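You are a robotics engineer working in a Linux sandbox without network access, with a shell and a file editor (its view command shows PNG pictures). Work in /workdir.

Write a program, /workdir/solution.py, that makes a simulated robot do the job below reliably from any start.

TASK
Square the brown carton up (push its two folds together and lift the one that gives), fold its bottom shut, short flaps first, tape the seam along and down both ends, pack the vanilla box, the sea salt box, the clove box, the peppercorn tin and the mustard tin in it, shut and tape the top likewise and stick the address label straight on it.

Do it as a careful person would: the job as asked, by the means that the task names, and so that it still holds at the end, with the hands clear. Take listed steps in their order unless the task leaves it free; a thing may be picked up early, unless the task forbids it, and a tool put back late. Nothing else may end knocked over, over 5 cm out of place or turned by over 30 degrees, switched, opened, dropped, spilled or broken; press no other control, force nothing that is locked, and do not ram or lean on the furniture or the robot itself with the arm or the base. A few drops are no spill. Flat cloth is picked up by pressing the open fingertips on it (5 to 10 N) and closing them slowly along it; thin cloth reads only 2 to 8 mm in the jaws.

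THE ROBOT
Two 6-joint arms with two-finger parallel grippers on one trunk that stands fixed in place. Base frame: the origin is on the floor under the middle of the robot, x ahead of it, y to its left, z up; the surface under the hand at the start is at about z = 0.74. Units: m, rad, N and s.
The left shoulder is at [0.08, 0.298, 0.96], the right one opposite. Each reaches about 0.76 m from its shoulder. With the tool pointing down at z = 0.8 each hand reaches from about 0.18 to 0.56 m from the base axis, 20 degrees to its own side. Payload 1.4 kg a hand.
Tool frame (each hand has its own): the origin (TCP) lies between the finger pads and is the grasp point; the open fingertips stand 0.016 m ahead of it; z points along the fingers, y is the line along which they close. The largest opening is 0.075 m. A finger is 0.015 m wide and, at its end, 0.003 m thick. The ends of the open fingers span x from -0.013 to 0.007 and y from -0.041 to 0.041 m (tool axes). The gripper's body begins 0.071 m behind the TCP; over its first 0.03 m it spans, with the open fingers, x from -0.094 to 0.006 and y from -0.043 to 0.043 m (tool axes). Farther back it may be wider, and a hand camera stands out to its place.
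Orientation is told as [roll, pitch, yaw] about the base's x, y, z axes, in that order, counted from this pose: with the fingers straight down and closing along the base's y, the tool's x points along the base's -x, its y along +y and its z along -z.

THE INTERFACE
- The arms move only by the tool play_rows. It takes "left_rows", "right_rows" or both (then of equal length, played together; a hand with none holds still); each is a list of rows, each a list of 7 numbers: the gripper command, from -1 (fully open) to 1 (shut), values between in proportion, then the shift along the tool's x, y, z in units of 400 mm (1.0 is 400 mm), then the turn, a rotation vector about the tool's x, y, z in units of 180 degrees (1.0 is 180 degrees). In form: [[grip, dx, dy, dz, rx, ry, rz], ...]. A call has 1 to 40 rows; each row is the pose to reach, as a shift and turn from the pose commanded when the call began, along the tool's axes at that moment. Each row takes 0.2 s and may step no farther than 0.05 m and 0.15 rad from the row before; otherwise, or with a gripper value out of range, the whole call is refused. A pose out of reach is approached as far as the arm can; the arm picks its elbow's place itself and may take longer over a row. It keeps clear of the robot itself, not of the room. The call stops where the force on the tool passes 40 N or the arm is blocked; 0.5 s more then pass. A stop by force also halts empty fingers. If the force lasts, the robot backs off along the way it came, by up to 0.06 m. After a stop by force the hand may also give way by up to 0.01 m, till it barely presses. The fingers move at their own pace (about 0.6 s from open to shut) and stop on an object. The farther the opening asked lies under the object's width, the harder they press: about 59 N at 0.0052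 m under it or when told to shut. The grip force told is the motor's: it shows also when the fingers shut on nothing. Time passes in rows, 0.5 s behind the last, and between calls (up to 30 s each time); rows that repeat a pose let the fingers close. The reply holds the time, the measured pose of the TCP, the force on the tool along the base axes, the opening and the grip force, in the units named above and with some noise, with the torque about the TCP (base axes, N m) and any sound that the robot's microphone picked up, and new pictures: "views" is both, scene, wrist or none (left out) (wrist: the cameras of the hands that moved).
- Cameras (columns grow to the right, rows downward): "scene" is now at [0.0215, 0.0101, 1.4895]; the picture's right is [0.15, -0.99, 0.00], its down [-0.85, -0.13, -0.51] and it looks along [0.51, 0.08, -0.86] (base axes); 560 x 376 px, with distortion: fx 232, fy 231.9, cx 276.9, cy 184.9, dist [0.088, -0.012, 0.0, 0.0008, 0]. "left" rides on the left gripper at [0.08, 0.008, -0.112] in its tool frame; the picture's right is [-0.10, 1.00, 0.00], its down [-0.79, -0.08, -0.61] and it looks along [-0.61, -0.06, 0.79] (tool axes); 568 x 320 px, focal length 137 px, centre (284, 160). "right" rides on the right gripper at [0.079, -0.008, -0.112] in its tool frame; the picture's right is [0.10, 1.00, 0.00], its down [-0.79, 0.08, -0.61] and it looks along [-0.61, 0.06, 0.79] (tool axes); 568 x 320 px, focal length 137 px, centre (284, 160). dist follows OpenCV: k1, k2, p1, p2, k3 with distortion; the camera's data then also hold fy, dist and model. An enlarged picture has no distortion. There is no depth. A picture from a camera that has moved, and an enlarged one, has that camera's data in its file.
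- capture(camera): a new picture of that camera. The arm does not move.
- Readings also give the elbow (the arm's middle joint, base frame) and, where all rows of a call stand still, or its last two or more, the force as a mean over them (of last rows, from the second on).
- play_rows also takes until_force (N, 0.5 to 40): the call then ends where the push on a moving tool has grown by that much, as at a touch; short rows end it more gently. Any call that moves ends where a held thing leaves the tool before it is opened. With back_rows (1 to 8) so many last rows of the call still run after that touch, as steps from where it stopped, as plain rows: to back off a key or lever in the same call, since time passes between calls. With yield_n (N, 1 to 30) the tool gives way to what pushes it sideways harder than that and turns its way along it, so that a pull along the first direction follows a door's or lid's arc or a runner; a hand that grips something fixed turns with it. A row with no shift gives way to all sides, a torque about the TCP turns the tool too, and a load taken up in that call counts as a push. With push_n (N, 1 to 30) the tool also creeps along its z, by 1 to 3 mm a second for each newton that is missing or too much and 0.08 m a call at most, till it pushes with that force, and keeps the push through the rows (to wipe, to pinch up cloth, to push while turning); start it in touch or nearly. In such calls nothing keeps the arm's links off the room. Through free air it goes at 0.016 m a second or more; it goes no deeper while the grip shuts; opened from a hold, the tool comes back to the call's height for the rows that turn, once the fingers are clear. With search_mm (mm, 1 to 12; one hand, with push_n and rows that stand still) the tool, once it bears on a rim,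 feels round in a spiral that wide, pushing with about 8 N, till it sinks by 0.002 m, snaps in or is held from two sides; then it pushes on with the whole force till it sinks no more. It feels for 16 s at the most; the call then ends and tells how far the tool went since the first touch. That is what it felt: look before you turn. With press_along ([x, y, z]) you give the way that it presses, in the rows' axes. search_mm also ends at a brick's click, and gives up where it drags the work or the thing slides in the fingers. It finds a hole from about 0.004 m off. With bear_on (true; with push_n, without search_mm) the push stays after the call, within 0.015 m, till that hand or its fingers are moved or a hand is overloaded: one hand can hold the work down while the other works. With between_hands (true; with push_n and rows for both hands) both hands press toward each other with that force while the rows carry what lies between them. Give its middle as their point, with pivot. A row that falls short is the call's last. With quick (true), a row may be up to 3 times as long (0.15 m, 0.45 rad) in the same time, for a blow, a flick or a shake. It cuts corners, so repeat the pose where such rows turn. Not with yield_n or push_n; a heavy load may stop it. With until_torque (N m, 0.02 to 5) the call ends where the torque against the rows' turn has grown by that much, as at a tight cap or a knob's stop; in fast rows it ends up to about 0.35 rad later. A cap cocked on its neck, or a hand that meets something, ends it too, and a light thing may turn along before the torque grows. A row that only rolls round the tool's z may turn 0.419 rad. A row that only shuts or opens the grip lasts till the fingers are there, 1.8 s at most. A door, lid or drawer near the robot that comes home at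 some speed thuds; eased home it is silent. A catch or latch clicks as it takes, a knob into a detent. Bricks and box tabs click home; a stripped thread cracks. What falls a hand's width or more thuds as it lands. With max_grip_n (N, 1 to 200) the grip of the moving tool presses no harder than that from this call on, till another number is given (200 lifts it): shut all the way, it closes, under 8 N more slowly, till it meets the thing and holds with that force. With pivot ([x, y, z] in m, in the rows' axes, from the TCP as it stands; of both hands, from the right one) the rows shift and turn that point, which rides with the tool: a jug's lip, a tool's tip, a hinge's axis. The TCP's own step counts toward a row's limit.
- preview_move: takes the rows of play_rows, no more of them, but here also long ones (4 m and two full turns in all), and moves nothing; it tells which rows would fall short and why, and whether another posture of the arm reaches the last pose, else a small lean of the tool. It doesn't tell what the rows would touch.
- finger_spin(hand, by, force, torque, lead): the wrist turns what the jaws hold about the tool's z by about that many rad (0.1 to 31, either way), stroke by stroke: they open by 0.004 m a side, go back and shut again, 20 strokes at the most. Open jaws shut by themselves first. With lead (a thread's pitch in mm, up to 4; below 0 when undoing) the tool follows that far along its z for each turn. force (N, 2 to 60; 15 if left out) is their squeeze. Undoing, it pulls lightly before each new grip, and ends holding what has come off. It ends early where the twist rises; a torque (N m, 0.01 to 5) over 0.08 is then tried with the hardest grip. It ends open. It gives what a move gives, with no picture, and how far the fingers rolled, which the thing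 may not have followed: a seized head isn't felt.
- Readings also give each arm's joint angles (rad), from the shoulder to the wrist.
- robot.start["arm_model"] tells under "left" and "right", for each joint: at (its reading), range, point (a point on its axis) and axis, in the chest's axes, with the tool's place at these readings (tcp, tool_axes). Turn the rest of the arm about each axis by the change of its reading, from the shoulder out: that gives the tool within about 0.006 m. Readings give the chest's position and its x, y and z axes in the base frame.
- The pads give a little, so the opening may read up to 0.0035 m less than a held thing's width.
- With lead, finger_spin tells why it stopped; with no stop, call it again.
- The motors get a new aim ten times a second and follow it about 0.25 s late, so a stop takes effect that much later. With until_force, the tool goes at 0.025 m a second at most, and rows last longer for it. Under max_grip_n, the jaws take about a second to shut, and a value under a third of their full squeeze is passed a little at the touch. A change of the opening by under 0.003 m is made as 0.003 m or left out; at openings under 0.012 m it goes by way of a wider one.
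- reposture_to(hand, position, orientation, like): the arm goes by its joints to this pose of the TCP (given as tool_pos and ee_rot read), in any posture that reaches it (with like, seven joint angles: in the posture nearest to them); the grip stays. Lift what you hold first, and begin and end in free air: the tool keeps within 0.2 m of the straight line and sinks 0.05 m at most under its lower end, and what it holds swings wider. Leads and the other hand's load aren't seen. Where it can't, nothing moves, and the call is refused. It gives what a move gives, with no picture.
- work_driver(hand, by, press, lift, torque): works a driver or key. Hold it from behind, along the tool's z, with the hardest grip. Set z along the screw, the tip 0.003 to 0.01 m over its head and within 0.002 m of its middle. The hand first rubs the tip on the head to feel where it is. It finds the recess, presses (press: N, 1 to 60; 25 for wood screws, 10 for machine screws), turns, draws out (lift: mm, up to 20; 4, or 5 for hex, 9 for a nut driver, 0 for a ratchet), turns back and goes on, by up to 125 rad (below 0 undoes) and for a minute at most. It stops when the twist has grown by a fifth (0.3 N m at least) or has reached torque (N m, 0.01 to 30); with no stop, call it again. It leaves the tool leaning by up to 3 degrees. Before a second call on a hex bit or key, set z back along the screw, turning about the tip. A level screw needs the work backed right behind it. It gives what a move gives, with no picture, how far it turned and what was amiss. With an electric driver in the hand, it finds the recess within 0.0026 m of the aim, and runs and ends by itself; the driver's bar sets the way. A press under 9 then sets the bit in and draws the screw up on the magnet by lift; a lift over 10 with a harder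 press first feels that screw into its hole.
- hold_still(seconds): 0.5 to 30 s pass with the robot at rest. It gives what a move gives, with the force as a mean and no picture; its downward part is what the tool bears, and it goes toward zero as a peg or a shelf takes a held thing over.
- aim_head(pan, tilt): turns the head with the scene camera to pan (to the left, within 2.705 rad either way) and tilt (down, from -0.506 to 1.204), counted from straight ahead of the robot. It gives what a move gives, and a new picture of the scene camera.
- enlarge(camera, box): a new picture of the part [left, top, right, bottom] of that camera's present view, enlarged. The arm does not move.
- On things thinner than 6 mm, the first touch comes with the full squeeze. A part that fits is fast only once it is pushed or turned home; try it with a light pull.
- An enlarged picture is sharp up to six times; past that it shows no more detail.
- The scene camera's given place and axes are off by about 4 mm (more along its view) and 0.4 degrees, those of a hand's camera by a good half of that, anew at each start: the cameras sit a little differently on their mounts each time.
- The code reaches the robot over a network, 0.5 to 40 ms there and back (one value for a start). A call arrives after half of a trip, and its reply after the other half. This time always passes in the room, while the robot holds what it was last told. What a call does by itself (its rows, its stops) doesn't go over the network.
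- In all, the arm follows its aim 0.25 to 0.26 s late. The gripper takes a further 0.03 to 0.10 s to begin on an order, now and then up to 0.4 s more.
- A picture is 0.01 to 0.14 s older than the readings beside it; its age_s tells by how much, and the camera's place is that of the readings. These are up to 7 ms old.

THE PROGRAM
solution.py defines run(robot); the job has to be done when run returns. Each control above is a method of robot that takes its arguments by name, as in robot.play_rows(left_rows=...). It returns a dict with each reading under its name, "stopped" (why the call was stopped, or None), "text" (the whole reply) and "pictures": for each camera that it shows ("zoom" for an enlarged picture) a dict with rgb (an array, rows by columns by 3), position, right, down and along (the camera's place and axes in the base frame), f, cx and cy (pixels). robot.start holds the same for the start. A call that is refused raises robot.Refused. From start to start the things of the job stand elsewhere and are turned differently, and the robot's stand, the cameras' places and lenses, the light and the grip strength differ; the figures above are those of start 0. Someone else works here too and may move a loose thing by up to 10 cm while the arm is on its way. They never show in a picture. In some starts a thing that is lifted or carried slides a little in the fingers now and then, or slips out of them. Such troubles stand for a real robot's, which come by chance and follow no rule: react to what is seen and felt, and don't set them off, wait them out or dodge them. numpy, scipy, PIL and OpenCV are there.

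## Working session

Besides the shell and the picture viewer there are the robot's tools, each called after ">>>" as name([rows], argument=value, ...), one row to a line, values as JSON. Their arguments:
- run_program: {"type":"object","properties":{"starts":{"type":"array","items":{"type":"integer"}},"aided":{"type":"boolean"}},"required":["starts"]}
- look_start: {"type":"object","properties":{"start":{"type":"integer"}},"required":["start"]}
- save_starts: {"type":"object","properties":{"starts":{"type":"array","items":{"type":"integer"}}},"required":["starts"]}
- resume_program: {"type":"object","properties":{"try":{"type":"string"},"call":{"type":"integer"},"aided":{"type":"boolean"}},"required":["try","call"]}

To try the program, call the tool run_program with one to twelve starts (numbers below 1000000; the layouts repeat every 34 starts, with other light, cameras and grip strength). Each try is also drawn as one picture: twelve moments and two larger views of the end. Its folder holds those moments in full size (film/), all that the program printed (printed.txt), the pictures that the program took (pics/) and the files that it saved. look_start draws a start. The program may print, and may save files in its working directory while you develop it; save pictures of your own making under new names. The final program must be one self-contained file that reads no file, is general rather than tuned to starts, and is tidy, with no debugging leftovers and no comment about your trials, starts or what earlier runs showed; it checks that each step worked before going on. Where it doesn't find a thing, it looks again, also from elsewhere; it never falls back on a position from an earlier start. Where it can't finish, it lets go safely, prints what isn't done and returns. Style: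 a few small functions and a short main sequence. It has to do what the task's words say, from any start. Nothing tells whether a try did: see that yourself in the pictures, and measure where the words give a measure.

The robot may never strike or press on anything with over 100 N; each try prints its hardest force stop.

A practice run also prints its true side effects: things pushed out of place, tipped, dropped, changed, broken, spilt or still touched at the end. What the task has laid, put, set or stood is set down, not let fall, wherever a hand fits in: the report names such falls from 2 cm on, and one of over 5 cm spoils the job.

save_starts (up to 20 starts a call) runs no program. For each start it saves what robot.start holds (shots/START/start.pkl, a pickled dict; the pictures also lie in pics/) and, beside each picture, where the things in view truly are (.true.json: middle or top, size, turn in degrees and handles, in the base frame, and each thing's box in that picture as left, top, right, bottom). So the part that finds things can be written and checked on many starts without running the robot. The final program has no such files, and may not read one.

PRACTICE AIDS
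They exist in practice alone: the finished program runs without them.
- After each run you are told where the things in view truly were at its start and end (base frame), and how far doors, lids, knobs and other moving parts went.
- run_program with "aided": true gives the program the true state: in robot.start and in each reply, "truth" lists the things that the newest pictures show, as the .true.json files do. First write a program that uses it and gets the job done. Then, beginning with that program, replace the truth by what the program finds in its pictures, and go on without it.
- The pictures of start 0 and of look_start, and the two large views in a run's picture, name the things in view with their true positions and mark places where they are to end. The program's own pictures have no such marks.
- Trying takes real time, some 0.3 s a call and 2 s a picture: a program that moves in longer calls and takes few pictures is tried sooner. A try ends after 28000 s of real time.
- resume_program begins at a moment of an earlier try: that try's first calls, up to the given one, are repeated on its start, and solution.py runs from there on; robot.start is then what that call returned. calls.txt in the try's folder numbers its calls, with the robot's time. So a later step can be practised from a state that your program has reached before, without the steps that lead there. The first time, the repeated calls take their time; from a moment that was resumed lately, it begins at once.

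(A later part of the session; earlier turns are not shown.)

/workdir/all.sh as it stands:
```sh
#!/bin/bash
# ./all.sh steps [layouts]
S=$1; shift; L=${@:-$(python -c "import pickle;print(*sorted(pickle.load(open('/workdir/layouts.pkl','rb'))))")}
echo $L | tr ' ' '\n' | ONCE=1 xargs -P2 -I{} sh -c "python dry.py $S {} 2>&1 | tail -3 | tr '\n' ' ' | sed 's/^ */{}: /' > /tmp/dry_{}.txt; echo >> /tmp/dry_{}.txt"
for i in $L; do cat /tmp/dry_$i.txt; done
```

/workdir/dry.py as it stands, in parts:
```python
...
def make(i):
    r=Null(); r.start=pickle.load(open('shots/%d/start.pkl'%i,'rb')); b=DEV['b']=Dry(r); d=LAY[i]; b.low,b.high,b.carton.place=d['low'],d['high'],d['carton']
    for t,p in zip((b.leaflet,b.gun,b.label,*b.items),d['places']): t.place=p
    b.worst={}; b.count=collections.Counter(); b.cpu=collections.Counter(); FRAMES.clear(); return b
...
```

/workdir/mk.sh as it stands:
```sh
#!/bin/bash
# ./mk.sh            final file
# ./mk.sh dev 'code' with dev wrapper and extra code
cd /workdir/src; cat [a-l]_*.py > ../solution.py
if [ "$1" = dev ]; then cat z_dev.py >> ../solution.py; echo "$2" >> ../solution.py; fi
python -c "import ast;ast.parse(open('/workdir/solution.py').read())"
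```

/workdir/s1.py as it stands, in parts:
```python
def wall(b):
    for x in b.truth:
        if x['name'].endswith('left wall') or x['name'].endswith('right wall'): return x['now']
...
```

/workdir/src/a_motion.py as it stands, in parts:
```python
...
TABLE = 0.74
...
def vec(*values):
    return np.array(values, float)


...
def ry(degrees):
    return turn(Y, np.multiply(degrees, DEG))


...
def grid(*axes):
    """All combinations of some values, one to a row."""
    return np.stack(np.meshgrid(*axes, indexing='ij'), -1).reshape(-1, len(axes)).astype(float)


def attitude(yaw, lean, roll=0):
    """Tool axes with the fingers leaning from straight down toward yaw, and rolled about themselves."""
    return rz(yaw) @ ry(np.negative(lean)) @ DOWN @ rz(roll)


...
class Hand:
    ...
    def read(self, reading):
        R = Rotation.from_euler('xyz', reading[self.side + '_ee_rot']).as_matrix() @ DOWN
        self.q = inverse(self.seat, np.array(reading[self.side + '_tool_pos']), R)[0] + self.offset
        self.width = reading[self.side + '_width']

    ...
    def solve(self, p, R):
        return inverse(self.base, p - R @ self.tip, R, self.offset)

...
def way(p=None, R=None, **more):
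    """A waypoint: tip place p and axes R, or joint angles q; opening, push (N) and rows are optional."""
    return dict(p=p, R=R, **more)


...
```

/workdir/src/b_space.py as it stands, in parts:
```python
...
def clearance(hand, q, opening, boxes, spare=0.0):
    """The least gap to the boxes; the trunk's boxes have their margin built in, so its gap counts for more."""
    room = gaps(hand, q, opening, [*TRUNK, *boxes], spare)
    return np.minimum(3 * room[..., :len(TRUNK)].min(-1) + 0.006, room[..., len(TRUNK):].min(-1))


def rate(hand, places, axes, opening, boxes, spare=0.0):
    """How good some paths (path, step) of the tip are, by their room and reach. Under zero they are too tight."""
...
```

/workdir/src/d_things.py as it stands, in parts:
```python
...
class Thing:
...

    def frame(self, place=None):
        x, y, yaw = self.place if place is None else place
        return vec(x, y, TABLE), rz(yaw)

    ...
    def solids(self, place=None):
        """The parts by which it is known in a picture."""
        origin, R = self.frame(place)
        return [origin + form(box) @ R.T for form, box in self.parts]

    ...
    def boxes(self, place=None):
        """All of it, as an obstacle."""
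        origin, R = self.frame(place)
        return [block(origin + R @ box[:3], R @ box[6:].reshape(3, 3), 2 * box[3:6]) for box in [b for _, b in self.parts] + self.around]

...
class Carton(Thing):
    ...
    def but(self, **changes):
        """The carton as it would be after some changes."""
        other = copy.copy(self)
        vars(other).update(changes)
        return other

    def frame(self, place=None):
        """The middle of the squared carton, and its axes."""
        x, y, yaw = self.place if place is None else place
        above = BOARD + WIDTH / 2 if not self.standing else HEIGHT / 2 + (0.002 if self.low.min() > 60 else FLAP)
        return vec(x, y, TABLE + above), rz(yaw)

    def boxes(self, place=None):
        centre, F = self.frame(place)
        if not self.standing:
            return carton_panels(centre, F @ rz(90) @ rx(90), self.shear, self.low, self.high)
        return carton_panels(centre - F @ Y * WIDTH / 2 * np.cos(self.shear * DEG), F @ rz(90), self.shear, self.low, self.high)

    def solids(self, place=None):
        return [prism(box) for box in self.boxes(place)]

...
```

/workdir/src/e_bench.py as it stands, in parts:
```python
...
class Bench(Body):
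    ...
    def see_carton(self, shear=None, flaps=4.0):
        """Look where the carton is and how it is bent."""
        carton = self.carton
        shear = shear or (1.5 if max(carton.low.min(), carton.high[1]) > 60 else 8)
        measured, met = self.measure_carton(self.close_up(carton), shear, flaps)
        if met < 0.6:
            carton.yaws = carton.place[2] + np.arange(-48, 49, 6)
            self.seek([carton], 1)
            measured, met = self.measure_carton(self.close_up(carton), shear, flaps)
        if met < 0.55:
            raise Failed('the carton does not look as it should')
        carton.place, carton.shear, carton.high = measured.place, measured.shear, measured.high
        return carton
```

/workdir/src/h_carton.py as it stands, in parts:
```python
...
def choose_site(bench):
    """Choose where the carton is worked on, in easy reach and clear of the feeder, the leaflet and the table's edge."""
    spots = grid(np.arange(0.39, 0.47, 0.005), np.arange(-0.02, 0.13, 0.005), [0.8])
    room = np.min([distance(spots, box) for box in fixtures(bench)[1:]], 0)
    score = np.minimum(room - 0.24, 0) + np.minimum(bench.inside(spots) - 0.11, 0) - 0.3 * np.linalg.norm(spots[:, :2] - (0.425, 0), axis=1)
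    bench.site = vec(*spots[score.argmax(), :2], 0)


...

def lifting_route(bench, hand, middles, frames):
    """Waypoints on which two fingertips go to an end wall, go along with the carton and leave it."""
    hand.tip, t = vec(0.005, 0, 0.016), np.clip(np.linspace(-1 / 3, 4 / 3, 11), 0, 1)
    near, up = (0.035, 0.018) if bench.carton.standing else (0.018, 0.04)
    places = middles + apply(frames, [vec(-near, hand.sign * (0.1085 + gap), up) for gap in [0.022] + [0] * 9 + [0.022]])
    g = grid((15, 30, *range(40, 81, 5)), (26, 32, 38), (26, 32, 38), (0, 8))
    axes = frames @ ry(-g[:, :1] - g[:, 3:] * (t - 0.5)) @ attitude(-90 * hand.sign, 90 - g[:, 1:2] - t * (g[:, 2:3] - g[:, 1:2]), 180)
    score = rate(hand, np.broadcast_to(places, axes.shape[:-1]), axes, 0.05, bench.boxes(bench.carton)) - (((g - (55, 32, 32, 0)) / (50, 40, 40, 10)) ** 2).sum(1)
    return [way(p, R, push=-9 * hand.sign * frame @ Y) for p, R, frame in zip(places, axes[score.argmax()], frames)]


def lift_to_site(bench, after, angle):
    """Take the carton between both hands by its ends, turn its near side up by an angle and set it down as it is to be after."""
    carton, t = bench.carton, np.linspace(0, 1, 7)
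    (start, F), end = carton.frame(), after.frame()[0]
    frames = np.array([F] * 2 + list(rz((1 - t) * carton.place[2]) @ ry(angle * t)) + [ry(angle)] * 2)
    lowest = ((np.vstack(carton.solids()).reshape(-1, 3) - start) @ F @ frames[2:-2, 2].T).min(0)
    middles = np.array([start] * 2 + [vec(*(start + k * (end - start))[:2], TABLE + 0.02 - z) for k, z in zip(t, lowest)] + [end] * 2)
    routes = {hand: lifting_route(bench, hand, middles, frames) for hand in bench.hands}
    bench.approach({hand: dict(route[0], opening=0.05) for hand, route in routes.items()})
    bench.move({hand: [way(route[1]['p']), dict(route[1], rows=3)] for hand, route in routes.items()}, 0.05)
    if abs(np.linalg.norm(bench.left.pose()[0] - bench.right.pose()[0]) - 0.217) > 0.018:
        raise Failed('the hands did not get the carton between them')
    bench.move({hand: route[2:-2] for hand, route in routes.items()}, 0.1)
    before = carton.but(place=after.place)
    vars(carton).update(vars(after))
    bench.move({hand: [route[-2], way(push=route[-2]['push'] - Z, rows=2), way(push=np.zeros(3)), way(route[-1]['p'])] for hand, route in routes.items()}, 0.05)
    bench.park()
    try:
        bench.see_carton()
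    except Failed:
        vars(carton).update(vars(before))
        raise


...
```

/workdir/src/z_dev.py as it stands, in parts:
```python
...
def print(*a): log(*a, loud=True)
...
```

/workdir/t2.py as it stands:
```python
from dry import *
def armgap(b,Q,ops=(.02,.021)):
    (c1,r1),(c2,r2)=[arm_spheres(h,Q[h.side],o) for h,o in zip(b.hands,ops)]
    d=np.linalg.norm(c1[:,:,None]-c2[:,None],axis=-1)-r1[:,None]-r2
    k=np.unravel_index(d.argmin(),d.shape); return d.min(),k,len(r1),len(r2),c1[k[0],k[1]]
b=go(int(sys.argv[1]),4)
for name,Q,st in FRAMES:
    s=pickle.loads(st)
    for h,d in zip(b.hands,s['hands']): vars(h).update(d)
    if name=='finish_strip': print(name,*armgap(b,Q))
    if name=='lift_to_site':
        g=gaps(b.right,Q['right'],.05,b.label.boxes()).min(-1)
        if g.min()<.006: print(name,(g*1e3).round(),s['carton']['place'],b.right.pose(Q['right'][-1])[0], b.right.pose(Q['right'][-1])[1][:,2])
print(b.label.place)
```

View /workdir/pics/a.png

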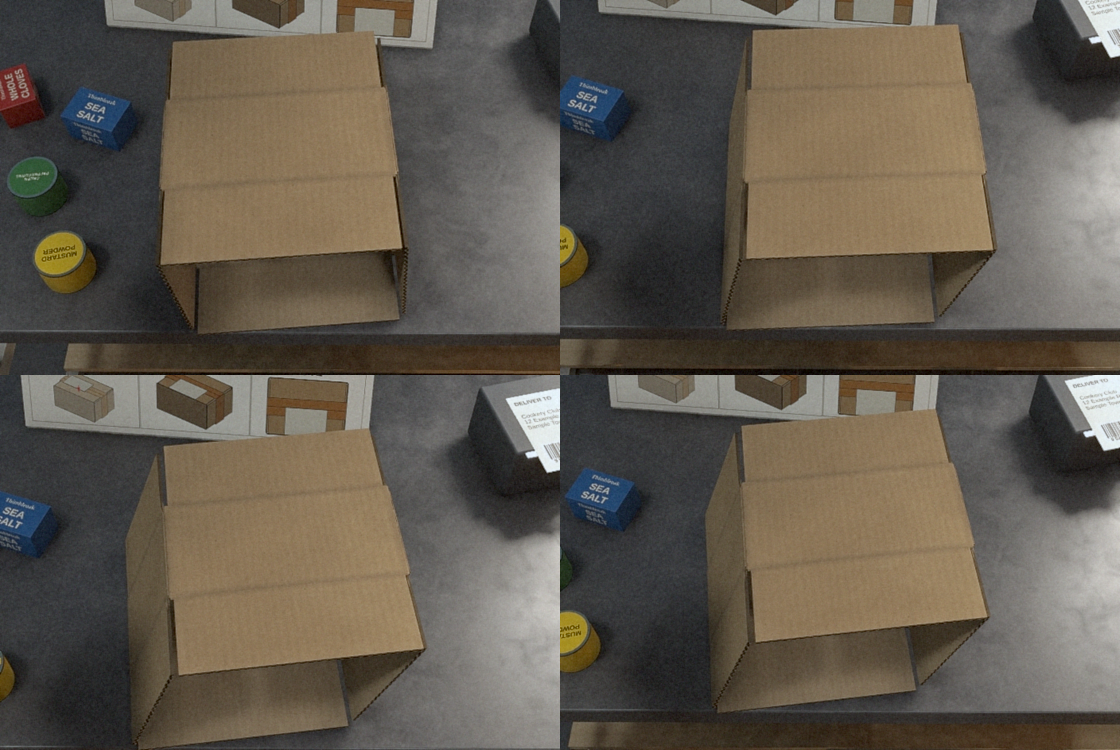

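```bash
cd /workdir && python - <<'E'
s=open('src/h_carton.py').read()
a=s.index('def lifting_route'); b=s.index('def lift_to_site')
s=s[:a]+'''def lifting_route(bench, hand, middles, frames):
    """Waypoints on which two fingertips go to an end wall, go along with the carton and leave it.
    Their pads grip only while the fingers stand within 40 degrees of square to the wall."""
    hand.tip, t = vec(0.005, 0, 0.016), np.clip(np.linspace(-1 / 3, 4 / 3, 11), 0, 1)
    near, up = (0.035, 0.018) if bench.carton.standing else (0.022, 0.038)
    away = np.outer([1] + [0] * 9 + [1], (0, 0.02 * hand.sign, 0.012))
    places = middles + frames @ vec(-near, 0.1085 * hand.sign, up) + away
    g = grid((15, 30, *range(40, 81, 5)), (26, 32, 38), (26, 32, 38, 48, 58)[:3 + 2 * (bench.carton.low.min() > 60)], (0, 8))
    axes = frames @ ry(-g[:, :1] - g[:, 3:] * (t - 0.5)) @ attitude(-90 * hand.sign, 90 - g[:, 1:2] - t ** 3 * (g[:, 2:3] - g[:, 1:2]), 180)
    score = rate(hand, np.broadcast_to(places, axes.shape[:-1]), axes, 0.05, bench.boxes(bench.carton)) - (((g - (55, 32, 32, 0)) / (50, 40, 16, 10)) ** 2).sum(1)
    return [way(p, R, push=-9 * hand.sign * frame @ Y) for p, R, frame in zip(places, axes[score.argmax()], frames)]


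'''+s[b:]
open('src/h_carton.py','w').write(s)
E
./all.sh 5 3 9 10 18 19 0 2>&1 | cut -c1-330; sed -i 's/sys.argv\[1\]),4)/sys.argv[1]),5)/' t2.py; python t2.py 18 | grep -v finish_strip.0| cut -c1-250
```

```text
3: 3 ok t766 cpu43 site [0.42 0.  ] [ 0.485  0.    62.   ] [ 0.46 -0.5  40.  ] shift7 slide1 spin4 | lay:l:carto-5 slide:r:addre-4 lift_to_site:r:addre*-29 lift_to_site:r:addre-20 
9: 9 ok t723 cpu38 site [0.425 0.   ] [ 0.49  0.   65.  ] [ 0.48 -0.5  40.  ] shift4 slide1 spin4 | lay:l:carto-14 lift_to_site:r:addre*-8 lift_to_site:r:addre-23 
10: 10 ok t737 cpu44 site [0.435 0.095] [ 0.485  0.05  65.   ] [ 0.46 -0.4  50.  ] shift4 slide1 spin4 | lay:l:carto-5 slide:r:addre-14 lift_to_site:r:addre*-4 lift_to_site:r:addre-21 
18: 18 ok t739 cpu42 site [0.39  0.075] [ 0.455  0.03  65.   ] [ 0.46 -0.4  50.  ] shift5 slide1 spin4 | lay:l:carto-5 lift_to_site:r:addre*-18 lift_to_site:r:addre-36 finish_strip:r:trunk-3 
19: 19 ok t698 cpu35 site [0.42 0.03] [ 0.485  0.    65.   ] [ 0.46 -0.46 60.  ] shift2 slide1 spin4 | lay:l:carto-5 lift_to_site:r:addre*-5 lift_to_site:r:addre-25 
0: 0 ok t767 cpu40 site [0.42  0.005] [ 0.485  0.005 65.   ] [ 0.44 -0.44 40.  ] shift7 slide1 spin4 | lay:l:carto-5 lift_to_site:r:addre*-6 lift_to_site:r:addre-5 take_gun:r:addre-1 
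18 ok t739 cpu42 site [0.39  0.075] [ 0.455  0.03  65.   ] [ 0.46 -0.4  50.  ] shift5 slide1 spin4 | lay:l:carto-5 lift_to_site:r:addre*-18 lift_to_site:r:addre-36 finish_strip:r:trunk-3
lift_to_site [ 33.  36.  40.  45.  47.  49.  52.  52.  53.  53.  51.  49.  46.  36.  27.  17.   6.  -5. -17.] [0.39  0.075 0.   ] [ 0.428 -0.033  0.834] [-0.308  0.788 -0.533]
lift_to_site [-25. -25. -25. -25. -25. -25. -25. -25. -32. -28. -24.] [0.39  0.075 0.   ] [ 0.428 -0.053  0.827] [-0.308  0.788 -0.533]
lift_to_site [-24. -24. -24. -24. -24. -24. -24. -24. -24. -24. -24. -24. -24. -24. -24. -24. -24. -24. -24. -24. -24. -24. -24.] [0.39  0.075 0.   ] [ 0.428 -0.053  0.827] [-0.308  0.788 -0.533]
lift_to_site [-10.   9.  28.  47.  65.  76.  87.  94. 101. 108. 114. 120. 127. 135. 142. 150. 157. 163. 170. 178. 187. 197. 208. 218. 224.] [0.39  0.075 0.   ] [ 0.32 -0.31  1.04] [ 0.683  0.183 -0.707]
[ 0.45  -0.212  2.   ]
```

```bash
cd /workdir && cat > t4.py <<'E'
from dry import *
b=make(int(sys.argv[1])); choose_site(b); print(b.site,b.label.place)
for t in b.items: t.place=None
c=b.carton; c.place=b.site.copy(); c.shear=90.; c.standing=False; c.low=np.full(4,90.)
after=c.but(standing=True); start,F=c.frame(); end=after.frame()[0]; t7=np.linspace(0,1,7)
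frames=np.array([F]*2+list(ry(90*t7))+[ry(90)]*2); lowest=((np.vstack(c.solids()).reshape(-1,3)-start)@F@frames[2:-2,2].T).min(0)
middles=np.array([start]*2+[vec(*start[:2],TABLE+.02-z) for z in lowest]+[end]*2)
hand=b.right; hand.tip=vec(.005,0,.016); t=np.clip(np.linspace(-1/3,4/3,11),0,1)
for near,up in ((.022,.038),(.03,.018),(.03,0)):
  places=middles+frames@vec(-near,-.1085,up)+np.outer([1]+[0]*9+[1],(0,-.02,.012))
  print(near,up)
  for g0 in (55,65,75,85,95):
    out=[]
    for g1,g2 in ((38,38),(38,48),(38,58),(55,55)):
        axes=frames@ry(-g0)@attitude(90,90-g1-t**3*(g2-g1),180); q,m=hand.solve(places,axes); cl=clearance(hand,q,.05,b.boxes(c))
        out.append('m%5.2f@%2d c%4.0f@%2d'%(m.min(),m.argmin(),1e3*cl.min(),cl.argmin()))
    print(g0,' | '.join(out))
E
python t4.py 18
```

```text
[0.39  0.075 0.   ] [ 0.45  -0.212  2.   ]
0.022 0.038
55 m 0.08@ 6 c -26@10 | m 0.08@ 8 c -19@ 9 | m-0.12@ 8 c  -1@ 9 | m-0.06@ 8 c  -6@ 9
65 m 0.03@ 1 c -25@ 9 | m 0.03@ 1 c -13@ 9 | m 0.03@ 1 c   7@ 9 | m 0.09@ 6 c  -7@ 1
75 m-0.22@ 1 c -25@ 9 | m-0.22@ 1 c  -7@ 9 | m-0.22@ 1 c  12@ 9 | m-0.25@ 1 c -83@ 1
85 m-0.44@ 1 c -24@ 9 | m-0.44@ 1 c  -1@ 9 | m-0.44@ 1 c  10@ 1 | m-0.57@ 0 c-105@ 0
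95 m-0.63@ 0 c -21@ 9 | m-0.63@ 0 c   0@ 9 | m-0.63@ 0 c   7@ 1 | m-0.84@ 0 c-105@ 0
0.03 0.018
55 m 0.06@ 6 c -24@ 9 | m 0.07@ 6 c -11@ 9 | m-0.05@ 8 c   7@ 9 | m 0.01@ 8 c   2@ 9
65 m-0.09@ 1 c -24@ 9 | m-0.09@ 1 c  -5@ 9 | m-0.09@ 1 c  12@ 9 | m-0.05@ 1 c -66@ 1
75 m-0.33@ 1 c -21@ 9 | m-0.33@ 1 c   1@ 9 | m-0.33@ 1 c   7@ 0 | m-0.39@ 0 c-113@ 0
85 m-0.54@ 1 c -16@ 9 | m-0.54@ 1 c  -3@ 0 | m-0.54@ 1 c  -3@ 0 | m-0.70@ 0 c-127@ 0
95 m-0.73@ 0 c -13@ 9 | m-0.73@ 0 c  -3@ 0 | m-0.73@ 0 c  -3@ 0 | m-0.93@ 0 c-127@ 0
0.03 0
55 m 0.04@ 6 c -13@ 9 | m 0.05@ 6 c -11@ 9 | m 0.02@ 8 c   7@ 9 | m 0.04@ 5 c -17@ 1
65 m-0.16@ 1 c -17@ 9 | m-0.16@ 1 c  -5@ 9 | m-0.16@ 1 c  12@ 1 | m-0.14@ 1 c -82@ 0
75 m-0.39@ 1 c -21@ 9 | m-0.39@ 1 c   1@ 9 | m-0.39@ 1 c   7@ 0 | m-0.47@ 0 c-113@ 0
85 m-0.59@ 0 c -16@ 9 | m-0.59@ 0 c  -3@ 0 | m-0.59@ 0 c  -3@ 0 | m-0.75@ 0 c-127@ 0
95 m-0.77@ 0 c -11@ 9 | m-0.77@ 0 c  -3@ 0 | m-0.77@ 0 c  -3@ 0 | m-0.96@ 0 c-127@ 0
```

```bash
cd /workdir && python - <<'E'
def sub(f,a,b,n=1):
    s=open('src/'+f).read(); assert s.count(a)>=1,(f,a); open('src/'+f,'w').write(s.replace(a,b) if n==0 else s.replace(a,b,n))
sub('d_things.py','''    def frame(self, place=None):
        """The middle of the squared''','''    def braced(self):
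        """Whether flaps that are folded in keep it from shearing."""
        return max(self.low[1], self.high[1]) > 60

    def frame(self, place=None):
        """The middle of the squared''')
sub('e_bench.py',"max(carton.low.min(), carton.high[1]) > 60 else","carton.braced() else")
sub('h_carton.py',"(bench.carton.low.min() > 60)]","bench.carton.braced()]")
E
./all.sh 5 3 9 10 18 19 0 2>&1 | cut -c1-330
```

```text
3: 3 ok t764 cpu39 site [0.42 0.  ] [ 0.485  0.    62.   ] [ 0.46 -0.5  40.  ] shift7 slide1 spin4 | lay:l:carto-5 slide:r:addre-4 
9: 9 ok t723 cpu35 site [0.425 0.   ] [ 0.49  0.   65.  ] [ 0.48 -0.5  40.  ] shift4 slide1 spin4 | lay:l:carto-14 
10: 10 ok t737 cpu41 site [0.435 0.095] [ 0.485  0.05  65.   ] [ 0.46 -0.4  50.  ] shift4 slide1 spin4 | lay:l:carto-5 slide:r:addre-14 lift_to_site:r:addre*-4 lift_to_site:r:addre-7 
18: 18 ok t738 cpu40 site [0.39  0.075] [ 0.455  0.03  65.   ] [ 0.46 -0.4  50.  ] shift5 slide1 spin4 | lay:l:carto-5 lift_to_site:r:addre-1 finish_strip:r:trunk-3 
19: 19 ok t698 cpu34 site [0.42 0.03] [ 0.485  0.    65.   ] [ 0.46 -0.46 60.  ] shift2 slide1 spin4 | lay:l:carto-5 
0: 0 ok t767 cpu37 site [0.42  0.005] [ 0.485  0.005 65.   ] [ 0.44 -0.44 40.  ] shift7 slide1 spin4 | lay:l:carto-5 lift_to_site:r:addre*-6 lift_to_site:r:addre-5 take_gun:r:addre-1 
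```

```bash
cd /workdir && ./mk.sh dev ''
```

```text
(no output)
```

>>> run_program(starts=[55,56,57,58,59,62,63,64,65,67,44,52], aided=true)

```text
start 55: the program ran to its end; ended at 1378 s after 592 calls; force stops 0; side effects: none; picture: runs/056_start55/film.png
truly, at the start (base frame, m): brown carton middle [0.368, -0.003, 0.742], turned -81.0 degrees; vanilla box middle [0.446, 0.424, 0.753], turned -134.0 degrees; brown carton inside top [0.324, -0.01, 0.818], turned -81.0 degrees; sea salt box middle [0.497, 0.215, 0.76], turned 60.0 degrees; clove box middle [0.391, 0.226, 0.758], turned 165.0 degrees; peppercorn tin middle [0.297, 0.255, 0.76], turned 105.0 degrees; mustard tin middle [0.549, 0.309, 0.76], turned 119.0 degrees; address label middle [0.552, -0.292, 0.815], turned -96.0 degrees; red tape gun middle [0.473, -0.492, 0.769], turned 16.0 degrees; brown carton back bottom flap middle [0.304, -0.165, 0.751], turned to 0.0 degrees (shut 90.0, open 0.0); brown carton back wall middle [0.392, -0.151, 0.751], turned to 178.0 degrees (shut 90.0, open 0.0); label feeder middle [0.577, -0.294, 0.777], turned -96.0 degrees; brown carton left wall middle [0.364, 0.027, 0.748], turned to 2.0 degrees (shut 90.0, open 0.0); brown carton left top flap middle [0.448, 0.04, 0.748], turned to 0.0 degrees (shut 90.0, open 0.0); brown carton left bottom flap middle [0.28, 0.014, 0.748], turned to 0.0 degrees (shut 90.0, open 0.0); brown carton back top flap middle [0.479, -0.137, 0.751], turned to 0.0 degrees (shut 90.0, open 0.0)
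truly, at the end (base frame, m): brown carton middle [0.526, 0.087, 0.793], turned -18.0 degrees; vanilla box middle [0.48, 0.061, 0.76], turned 161.0 degrees; brown carton inside top [0.502, 0.014, 0.748], turned -18.0 degrees; sea salt box middle [0.431, 0.023, 0.767], turned -18.0 degrees; clove box middle [0.567, 0.027, 0.765], turned 162.0 degrees; peppercorn tin middle [0.546, -0.035, 0.767], turned 42.0 degrees; mustard tin middle [0.501, -0.001, 0.763], turned 177.0 degrees; address label middle [0.552, -0.292, 0.815], turned -96.0 degrees; brown carton back top flap middle [0.48, -0.056, 0.881], turned to 6.0 degrees (shut 90.0, open 0.0); brown carton front top flap middle [0.523, 0.08, 0.881], turned to 10.6 degrees (shut 90.0, open 0.0); brown carton left top flap middle [0.436, 0.035, 0.846], turned to 79.6 degrees (shut 90.0, open 0.0); red tape gun middle [0.48, -0.48, 0.769], turned 39.0 degrees; label feeder middle [0.577, -0.294, 0.777], turned -96.0 degrees; brown carton left wall middle [0.4, 0.047, 0.792], turned to 89.6 degrees (shut 90.0, open 0.0); brown carton back wall middle [0.478, -0.06, 0.792], turned to 90.4 degrees (shut 90.0, open 0.0); brown carton left bottom flap middle [0.437, 0.035, 0.746], turned to 89.7 degrees (shut 90.0, open 0.0)
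truly, parts that move: brown carton back bottom flap turns from 90 (shut) to 0 (open) degrees: 0 at the start, 0 to 90.4 on the way, 89.9 at the end; brown carton back wall turns from 90 (shut) to 0 (open) degrees: 178 at the start, 45 to 178 on the way, 90.4 at the end; brown carton left wall turns from 90 (shut) to 0 (open) degrees: 2 at the start, 2 to 135 on the way, 89.6 at the end; brown carton left top flap turns from 90 (shut) to 0 (open) degrees: 0 at the start, -47.8 to 132 on the way, 79.6 at the end; brown carton left bottom flap turns from 90 (shut) to 0 (open) degrees: 0 at the start, 0 to 152.4 on the way, 89.7 at the end; brown carton back top flap turns from 90 (shut) to 0 (open) degrees: 0 at the start, -4.5 to 20.1 on the way, 6 at the end; brown carton front top flap turns from 90 (shut) to 0 (open) degrees: 0 at the start, -0.8 to 28 on the way, 10.6 at the end; brown carton front bottom flap turns from 90 (shut) to 0 (open) degrees: 0 at the start, 0 to 90.4 on the way, 89.9 at the end
#334 840s Trying again: the mustard tin is not where it was
#345 860s Trying again: the mustard tin is not where it was
#424 1042s Trying again: the left hand is held up
#479 1152s Trying again: the carton does not turn into place
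#534 1262s Trying again: the carton does not turn into place
#589 1372s Stopped: the carton does not turn into place. Not done: shutting its top, taping its top, putting the tape gun back, sticking the label on.
#592 1378s END cpu 79 TRUE[0.502 0.014 0.793] y71.8 up+z tilt0 sh90.4 bot ?,90,?,? top 11,80,6,?

start 56: the program ran to its end; ended at 219 s after 106 calls; force stops 0; side effects: none; picture: runs/056_start56/film.png
truly, at the start (base frame, m): vanilla box middle [0.666, 0.299, 0.753], turned -77.0 degrees; brown carton inside top [0.423, 0.143, 0.818], turned -90.0 degrees; sea salt box middle [0.534, 0.557, 0.76], turned 125.0 degrees; clove box middle [0.426, 0.357, 0.758], turned -36.0 degrees; peppercorn tin middle [0.555, 0.378, 0.76], turned -70.0 degrees; mustard tin middle [0.426, 0.495, 0.76], turned -112.0 degrees; address label middle [0.598, -0.18, 0.815], turned -95.0 degrees; brown carton back bottom flap middle [0.38, -0.007, 0.751], turned to 0.0 degrees (shut 90.0, open 0.0); brown carton left bottom flap middle [0.383, 0.173, 0.748], turned to 0.0 degrees (shut 90.0, open 0.0); brown carton back wall middle [0.468, -0.007, 0.751], turned to 178.0 degrees (shut 90.0, open 0.0); brown carton front bottom flap middle [0.379, 0.143, 0.742], turned to 0.0 degrees (shut 90.0, open 0.0); brown carton left wall middle [0.468, 0.173, 0.748], turned to 2.0 degrees (shut 90.0, open 0.0); brown carton back top flap middle [0.557, -0.007, 0.751], turned to 0.0 degrees (shut 90.0, open 0.0); brown carton left top flap middle [0.553, 0.173, 0.748], turned to 0.0 degrees (shut 90.0, open 0.0); brown carton front top flap middle [0.557, 0.143, 0.742], turned to 0.0 degrees (shut 90.0, open 0.0); label feeder middle [0.624, -0.183,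 0.777], turned -95.0 degrees
truly, at the end (base frame, m): brown carton middle [0.468, 0.143, 0.742], turned -90.0 degrees; vanilla box middle [0.666, 0.299, 0.753], turned -77.0 degrees; brown carton inside top [0.423, 0.143, 0.818], turned -90.0 degrees; sea salt box middle [0.328, 0.413, 0.76], turned -140.0 degrees; clove box middle [0.335, 0.58, 0.758], turned 40.0 degrees; peppercorn tin middle [0.555, 0.378, 0.76], turned -70.0 degrees; mustard tin middle [0.426, 0.495, 0.76], turned -112.0 degrees; address label middle [0.598, -0.18, 0.815], turned -95.0 degrees; brown carton left bottom flap middle [0.383, 0.173, 0.748], turned to 0.0 degrees (shut 90.0, open 0.0); brown carton front bottom flap middle [0.379, 0.143, 0.742], turned to 0.0 degrees (shut 90.0, open 0.0); brown carton left wall middle [0.468, 0.173, 0.748], turned to 2.0 degrees (shut 90.0, open 0.0); red tape gun middle [0.566, -0.388, 0.769], turned 11.0 degrees; brown carton left top flap middle [0.553, 0.173, 0.748], turned to 0.0 degrees (shut 90.0, open 0.0); brown carton right bottom flap middle [0.384, -0.037, 0.744], turned to -0.0 degrees (shut 90.0, open 0.0); brown carton front top flap middle [0.557, 0.143, 0.742], turned to 0.0 degrees (shut 90.0, open 0.0); brown carton back bottom flap middle [0.38, -0.007, 0.751], turned to 0.0 degrees (shut 90.0, open 0.0)
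truly, parts that move: brown carton back bottom flap turns from 90 (shut) to 0 (open) degrees: 0 at the start, 0 to 0 on the way, 0 at the end; brown carton left bottom flap turns from 90 (shut) to 0 (open) degrees: 0 at the start, 0 to 0 on the way, 0 at the end; brown carton back wall turns from 90 (shut) to 0 (open) degrees: 178 at the start, 178 to 178 on the way, 178 at the end; brown carton front bottom flap turns from 90 (shut) to 0 (open) degrees: 0 at the start, 0 to 0 on the way, 0 at the end; brown carton left wall turns from 90 (shut) to 0 (open) degrees: 2 at the start, 2 to 2 on the way, 2 at the end; brown carton back top flap turns from 90 (shut) to 0 (open) degrees: 0 at the start, 0 to 0 on the way, 0 at the end; brown carton left top flap turns from 90 (shut) to 0 (open) degrees: 0 at the start, 0 to 0 on the way, 0 at the end; brown carton front top flap turns from 90 (shut) to 0 (open) degrees: 0 at the start, 0 to 0 on the way, 0 at the end
#42 92s Trying again: the sea salt box is not where it was
#73 160s Trying again: the left hand cannot reach [0.679 0.293 0.765]
#83 178s Trying again: the vanilla box is not where it was
#93 195s Trying again: the left hand cannot reach [0.678 0.289 0.765]
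#103 213s Stopped: the left hand cannot reach [0.679 0.292 0.765]. Not done: looking over the table, squaring the carton, shutting its bottom, taping its bottom, packing it, shutting its top, taping its top, putting the tape gun back, sticking the label on.
#106 219s END cpu 36 TRUE[0.468 0.143 0.819] y0.0 up+y tilt0 sh178.0 bot 0,0,0,? top 0,0,?,?

start 57: the program ran to its end; ended at 578 s after 212 calls; force stops 0; side effects: none; picture: runs/056_start57/film.png
truly, at the start (base frame, m): vanilla box middle [0.431, 0.236, 0.753], turned 53.0 degrees; brown carton inside top [0.474, -0.035, 0.818], turned -94.0 degrees; sea salt box middle [0.576, 0.156, 0.76], turned -79.0 degrees; clove box middle [0.497, 0.374, 0.758], turned 70.0 degrees; peppercorn tin middle [0.319, 0.15, 0.76], turned -6.0 degrees; mustard tin middle [0.284, 0.27, 0.76], turned 12.0 degrees; address label middle [0.602, -0.361, 0.815], turned -92.0 degrees; brown carton back bottom flap middle [0.419, -0.181, 0.751], turned to 0.0 degrees (shut 90.0, open 0.0); brown carton front bottom flap middle [0.43, -0.032, 0.742], turned to 0.0 degrees (shut 90.0, open 0.0); brown carton left bottom flap middle [0.436, -0.002, 0.748], turned to 0.0 degrees (shut 90.0, open 0.0); brown carton back wall middle [0.508, -0.187, 0.751], turned to 178.0 degrees (shut 90.0, open 0.0); brown carton left wall middle [0.52, -0.008, 0.748], turned to 2.0 degrees (shut 90.0, open 0.0); brown carton back top flap middle [0.596, -0.193, 0.751], turned to 0.0 degrees (shut 90.0, open 0.0); brown carton left top flap middle [0.605, -0.013, 0.748], turned to 0.0 degrees (shut 90.0, open 0.0); label feeder middle [0.628, -0.362, 0.777], turned -92.0 degrees
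truly, at the end (base frame, m): brown carton middle [0.456, -0.052, 0.866], turned -29.0 degrees; vanilla box middle [0.321, 0.4, 0.753], turned 20.0 degrees; brown carton inside top [0.493, 0.015, 0.911], turned -29.0 degrees; sea salt box middle [0.401, 0.282, 0.76], turned 1.0 degrees; clove box middle [0.497, 0.374, 0.758], turned 70.0 degrees; peppercorn tin middle [0.502, 0.264, 0.76], turned 26.0 degrees; mustard tin middle [0.284, 0.27, 0.76], turned 12.0 degrees; address label middle [0.602, -0.361, 0.815], turned -92.0 degrees; brown carton left wall middle [0.402, 0.065, 0.866], turned to 87.5 degrees (shut 90.0, open 0.0); brown carton left bottom flap middle [0.435, 0.046, 0.911], turned to 92.9 degrees (shut 90.0, open 0.0); brown carton back bottom flap middle [0.517, 0.046, 0.917], turned to 90.2 degrees (shut 90.0, open 0.0); brown carton back wall middle [0.536, 0.079, 0.866], turned to 92.5 degrees (shut 90.0, open 0.0); brown carton front bottom flap middle [0.474, -0.019, 0.917], turned to 90.3 degrees (shut 90.0, open 0.0); brown carton left top flap middle [0.402, 0.065, 0.782], turned to -0.0 degrees (shut 90.0, open 0.0); red tape gun middle [0.472, -0.535, 0.769], turned 50.0 degrees; brown carton front top flap middle [0.456, -0.051, 0.778], turned to 2.0 degrees (shut 90.0, open 0.0)
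truly, parts that move: brown carton back bottom flap turns from 90 (shut) to 0 (open) degrees: 0 at the start, 0 to 90.4 on the way, 90.2 at the end; brown carton front bottom flap turns from 90 (shut) to 0 (open) degrees: 0 at the start, 0 to 90.4 on the way, 90.3 at the end; brown carton left bottom flap turns from 90 (shut) to 0 (open) degrees: 0 at the start, 0 to 152.9 on the way, 92.9 at the end; brown carton back wall turns from 90 (shut) to 0 (open) degrees: 178 at the start, 45 to 178 on the way, 92.5 at the end; brown carton left wall turns from 90 (shut) to 0 (open) degrees: 2 at the start, 2 to 135 on the way, 87.5 at the end; brown carton back top flap turns from 90 (shut) to 0 (open) degrees: 0 at the start, 0 to 1.7 on the way, 1.6 at the end; brown carton left top flap turns from 90 (shut) to 0 (open) degrees: 0 at the start, 0 to 0 on the way, -0 at the end; brown carton front top flap turns from 90 (shut) to 0 (open) degrees: 0 at the start, -0.7 to 5.5 on the way, 2 at the end
#204 550s STOP stopped in row 27 (right hand): the arm was blocked; the commanded pose is now the measured one
#204 550s Stopped: stopped in row 27 (right hand): the arm was blocked; the commanded pose is now the measured one. Not done: taping its bottom, packing it, shutting its top, taping its top, putting the tape gun back, sticking the label on.
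#212 578s END cpu 41 TRUE[0.493 0.015 0.866] y61.1 up-z tilt0 sh92.5 bot 90,93,90,? top 2,-0,?,?

start 58: the program ran to its end; ended at 163 s after 78 calls; force stops 0; side effects: none; picture: runs/056_start58/film.png
truly, at the start (base frame, m): vanilla box middle [0.48, 0.328, 0.753], turned -109.0 degrees; brown carton inside top [0.489, 0.088, 0.818], turned -109.0 degrees; sea salt box middle [0.694, 0.22, 0.76], turned -35.0 degrees; clove box middle [0.736, 0.371, 0.758], turned -77.0 degrees; peppercorn tin middle [0.622, 0.347, 0.76], turned -118.0 degrees; mustard tin middle [0.42, 0.511, 0.76], turned -106.0 degrees; address label middle [0.67, -0.174, 0.815], turned -92.0 degrees; brown carton left bottom flap middle [0.46, 0.129, 0.748], turned to 0.0 degrees (shut 90.0, open 0.0); brown carton front bottom flap middle [0.447, 0.102, 0.742], turned to 0.0 degrees (shut 90.0, open 0.0); brown carton left wall middle [0.541, 0.102, 0.748], turned to 2.0 degrees (shut 90.0, open 0.0); brown carton back bottom flap middle [0.399, -0.04, 0.751], turned to 0.0 degrees (shut 90.0, open 0.0); brown carton right bottom flap middle [0.394, -0.07, 0.744], turned to -0.0 degrees (shut 90.0, open 0.0); red tape gun middle [0.653, -0.371, 0.769], turned -6.0 degrees; brown carton left top flap middle [0.621, 0.075, 0.748], turned to 0.0 degrees (shut 90.0, open 0.0); brown carton back wall middle [0.484, -0.068, 0.751], turned to 178.0 degrees (shut 90.0, open 0.0); brown carton front top flap middle [0.616, 0.045, 0.742], turned to 0.0 degrees (shut 90.0, open 0.0)
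truly, at the end (base frame, m): vanilla box middle [0.48, 0.328, 0.753], turned -109.0 degrees; brown carton inside top [0.489, 0.088, 0.818], turned -109.0 degrees; sea salt box middle [0.694, 0.22, 0.76], turned -35.0 degrees; clove box middle [0.736, 0.371, 0.758], turned -77.0 degrees; peppercorn tin middle [0.622, 0.347, 0.76], turned -118.0 degrees; mustard tin middle [0.42, 0.511, 0.76], turned -106.0 degrees; address label middle [0.67, -0.174, 0.815], turned -92.0 degrees; brown carton left bottom flap middle [0.46, 0.129, 0.748], turned to 0.0 degrees (shut 90.0, open 0.0); brown carton right bottom flap middle [0.394, -0.07, 0.744], turned to -0.0 degrees (shut 90.0, open 0.0); brown carton front bottom flap middle [0.447, 0.102, 0.742], turned to 0.0 degrees (shut 90.0, open 0.0); brown carton right wall middle [0.474, -0.097, 0.744], turned to 2.0 degrees (shut 90.0, open 0.0); brown carton back bottom flap middle [0.399, -0.04, 0.751], turned to 0.0 degrees (shut 90.0, open 0.0); brown carton back wall middle [0.484, -0.068, 0.751], turned to 178.0 degrees (shut 90.0, open 0.0); brown carton left wall middle [0.541, 0.102, 0.748], turned to 2.0 degrees (shut 90.0, open 0.0); brown carton back top flap middle [0.568, -0.097, 0.751], turned to 0.0 degrees (shut 90.0, open 0.0)
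truly, parts that move: brown carton left bottom flap turns from 90 (shut) to 0 (open) degrees: 0 at the start, 0 to 0 on the way, 0 at the end; brown carton front bottom flap turns from 90 (shut) to 0 (open) degrees: 0 at the start, 0 to 0 on the way, 0 at the end; brown carton left wall turns from 90 (shut) to 0 (open) degrees: 2 at the start, 2 to 2 on the way, 2 at the end; brown carton back bottom flap turns from 90 (shut) to 0 (open) degrees: 0 at the start, 0 to 0 on the way, 0 at the end; brown carton right bottom flap turns from 90 (shut) to 0 (open) degrees: -0 at the start, -0 to -0 on the way, -0 at the end; brown carton left top flap turns from 90 (shut) to 0 (open) degrees: 0 at the start, 0 to 0 on the way, 0 at the end; brown carton back wall turns from 90 (shut) to 0 (open) degrees: 178 at the start, 178 to 178 on the way, 178 at the end; brown carton front top flap turns from 90 (shut) to 0 (open) degrees: 0 at the start, 0 to 0 on the way, 0 at the end
#41 98s Trying again: the left hand cannot reach [0.737 0.366 0.77 ]
#52 117s Trying again: the left hand cannot reach [0.736 0.37  0.77 ]
solution.py:1953: UserWarning: Optimal rotation is not uniquely or poorly defined for the given sets of vectors.
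  A, B = np.array(A), np.array(B); R = Rotation.align_vectors(B - B.mean(0), A - A.mean(0))[0].as_matrix()
#63 137s Trying again: the left hand cannot reach [0.737 0.367 0.77 ]
#74 156s Stopped: the left hand cannot reach [0.739 0.367 0.77 ]. Not done: looking over the table, squaring the carton, shutting its bottom, taping its bottom, packing it, shutting its top, taping its top, putting the tape gun back, sticking the label on.
#78 163s END cpu 29 TRUE[0.531 0.074 0.819] y-18.5 up+y tilt0 sh178.0 bot 0,0,0,? top ?,?,0,?

start 59: the program ran to its end; ended at 158 s after 75 calls; force stops 0; side effects: clove box was let fall 3 cm into its place; picture: runs/056_start59/film.png
truly, at the start (base frame, m): vanilla box middle [0.516, 0.166, 0.753], turned 146.0 degrees; brown carton inside top [0.402, -0.013, 0.818], turned -115.0 degrees; sea salt box middle [0.351, 0.184, 0.76], turned -138.0 degrees; clove box middle [0.597, -0.144, 0.758], turned 2.0 degrees; peppercorn tin middle [0.28, 0.309, 0.76], turned -80.0 degrees; mustard tin middle [0.55, 0.378, 0.76], turned -64.0 degrees; address label middle [0.605, -0.342, 0.815], turned -89.0 degrees; brown carton left bottom flap middle [0.378, 0.032, 0.748], turned to 0.0 degrees (shut 90.0, open 0.0); red tape gun middle [0.479, -0.54, 0.769], turned 12.0 degrees; brown carton front bottom flap middle [0.362, 0.006, 0.742], turned to 0.0 degrees (shut 90.0, open 0.0); brown carton left wall middle [0.455, -0.004, 0.748], turned to 2.0 degrees (shut 90.0, open 0.0); brown carton right wall middle [0.366, -0.195, 0.744], turned to 2.0 degrees (shut 90.0, open 0.0); brown carton right bottom flap middle [0.289, -0.159, 0.744], turned to -0.0 degrees (shut 90.0, open 0.0); brown carton back wall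 middle [0.379, -0.168, 0.751], turned to 178.0 degrees (shut 90.0, open 0.0); brown carton back top flap middle [0.46, -0.205, 0.751], turned to 0.0 degrees (shut 90.0, open 0.0); brown carton back bottom flap middle [0.299, -0.13, 0.751], turned to 0.0 degrees (shut 90.0, open 0.0)
truly, at the end (base frame, m): brown carton middle [0.443, -0.032, 0.742], turned -115.0 degrees; vanilla box middle [0.362, 0.412, 0.753], turned -160.0 degrees; brown carton inside top [0.402, -0.013, 0.818], turned -115.0 degrees; sea salt box middle [0.42, 0.198, 0.76], turned 179.0 degrees; clove box middle [0.58, -0.049, 0.765], turned 5.0 degrees; peppercorn tin middle [0.28, 0.309, 0.76], turned -80.0 degrees; mustard tin middle [0.55, 0.378, 0.76], turned -64.0 degrees; address label middle [0.605, -0.342, 0.815], turned -89.0 degrees; brown carton back wall middle [0.379, -0.168, 0.751], turned to 178.0 degrees (shut 90.0, open 0.0); brown carton back top flap middle [0.46, -0.205, 0.751], turned to 0.0 degrees (shut 90.0, open 0.0); brown carton back bottom flap middle [0.299, -0.13, 0.751], turned to 0.0 degrees (shut 90.0, open 0.0); red tape gun middle [0.479, -0.54, 0.769], turned 12.0 degrees; brown carton left bottom flap middle [0.378, 0.032, 0.748], turned to 0.0 degrees (shut 90.0, open 0.0); label feeder middle [0.631, -0.342, 0.777], turned -89.0 degrees; brown carton front bottom flap middle [0.362, 0.006, 0.742], turned to 0.0 degrees (shut 90.0, open 0.0); brown carton front top flap middle [0.523, -0.069, 0.742], turned to -0.0 degrees (shut 90.0, open 0.0)
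truly, parts that move: brown carton left bottom flap turns from 90 (shut) to 0 (open) degrees: 0 at the start, 0 to 0 on the way, 0 at the end; brown carton front bottom flap turns from 90 (shut) to 0 (open) degrees: 0 at the start, 0 to 0 on the way, 0 at the end; brown carton left wall turns from 90 (shut) to 0 (open) degrees: 2 at the start, 2 to 2 on the way, 2 at the end; brown carton right wall turns from 90 (shut) to 0 (open) degrees: 2 at the start, 2 to 2 on the way, 2 at the end; brown carton right bottom flap turns from 90 (shut) to 0 (open) degrees: -0 at the start, -0 to -0 on the way, -0 at the end; brown carton back wall turns from 90 (shut) to 0 (open) degrees: 178 at the start, 178 to 178 on the way, 178 at the end; brown carton back top flap turns from 90 (shut) to 0 (open) degrees: 0 at the start, 0 to 0 on the way, 0 at the end; brown carton back bottom flap turns from 90 (shut) to 0 (open) degrees: 0 at the start, 0 to 0 on the way, 0 at the end
#68 144s STOP stopped in row 8 (right hand): the held thing left the tool; the commanded pose is now the measured one
#68 144s Trying again: stopped in row 8 (right hand): the held thing left the tool; the commanded pose is now the measured one
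#71 149s Stopped: the clove box slipped from the hand. Not done: looking over the table, squaring the carton, shutting its bottom, taping its bottom, packing it, shutting its top, taping its top, putting the tape gun back, sticking the label on.
#75 158s END cpu 30 TRUE[ 0.443 -0.031  0.819] y-24.9 up+y tilt0 sh178.0 bot 0,0,0,? top -0,?,0,?

start 62: the program ran to its end; ended at 1382 s after 583 calls; force stops 0; side effects: none; picture: runs/056_start62/film.png
truly, at the start (base frame, m): vanilla box middle [0.693, 0.38, 0.753], turned 156.0 degrees; brown carton inside top [0.448, 0.118, 0.818], turned -122.0 degrees; sea salt box middle [0.496, 0.382, 0.76], turned 61.0 degrees; clove box middle [0.574, 0.267, 0.758], turned -140.0 degrees; peppercorn tin middle [0.382, 0.298, 0.76], turned -60.0 degrees; mustard tin middle [0.373, 0.396, 0.76], turned -81.0 degrees; address label middle [0.586, -0.212, 0.815], turned -98.0 degrees; red tape gun middle [0.534, -0.387, 0.769], turned 17.0 degrees; brown carton right top flap middle [0.464, -0.103, 0.744], turned to -0.0 degrees (shut 90.0, open 0.0); label feeder middle [0.612, -0.216, 0.777], turned -98.0 degrees; brown carton right wall middle [0.391, -0.059, 0.744], turned to 2.0 degrees (shut 90.0, open 0.0); brown carton back top flap middle [0.483, -0.08, 0.751], turned to 0.0 degrees (shut 90.0, open 0.0); brown carton back wall middle [0.407, -0.033, 0.751], turned to 178.0 degrees (shut 90.0, open 0.0); brown carton right bottom flap middle [0.319, -0.014, 0.744], turned to -0.0 degrees (shut 90.0, open 0.0); brown carton back bottom flap middle [0.331, 0.014, 0.751], turned to 0.0 degrees (shut 90.0, open 0.0)
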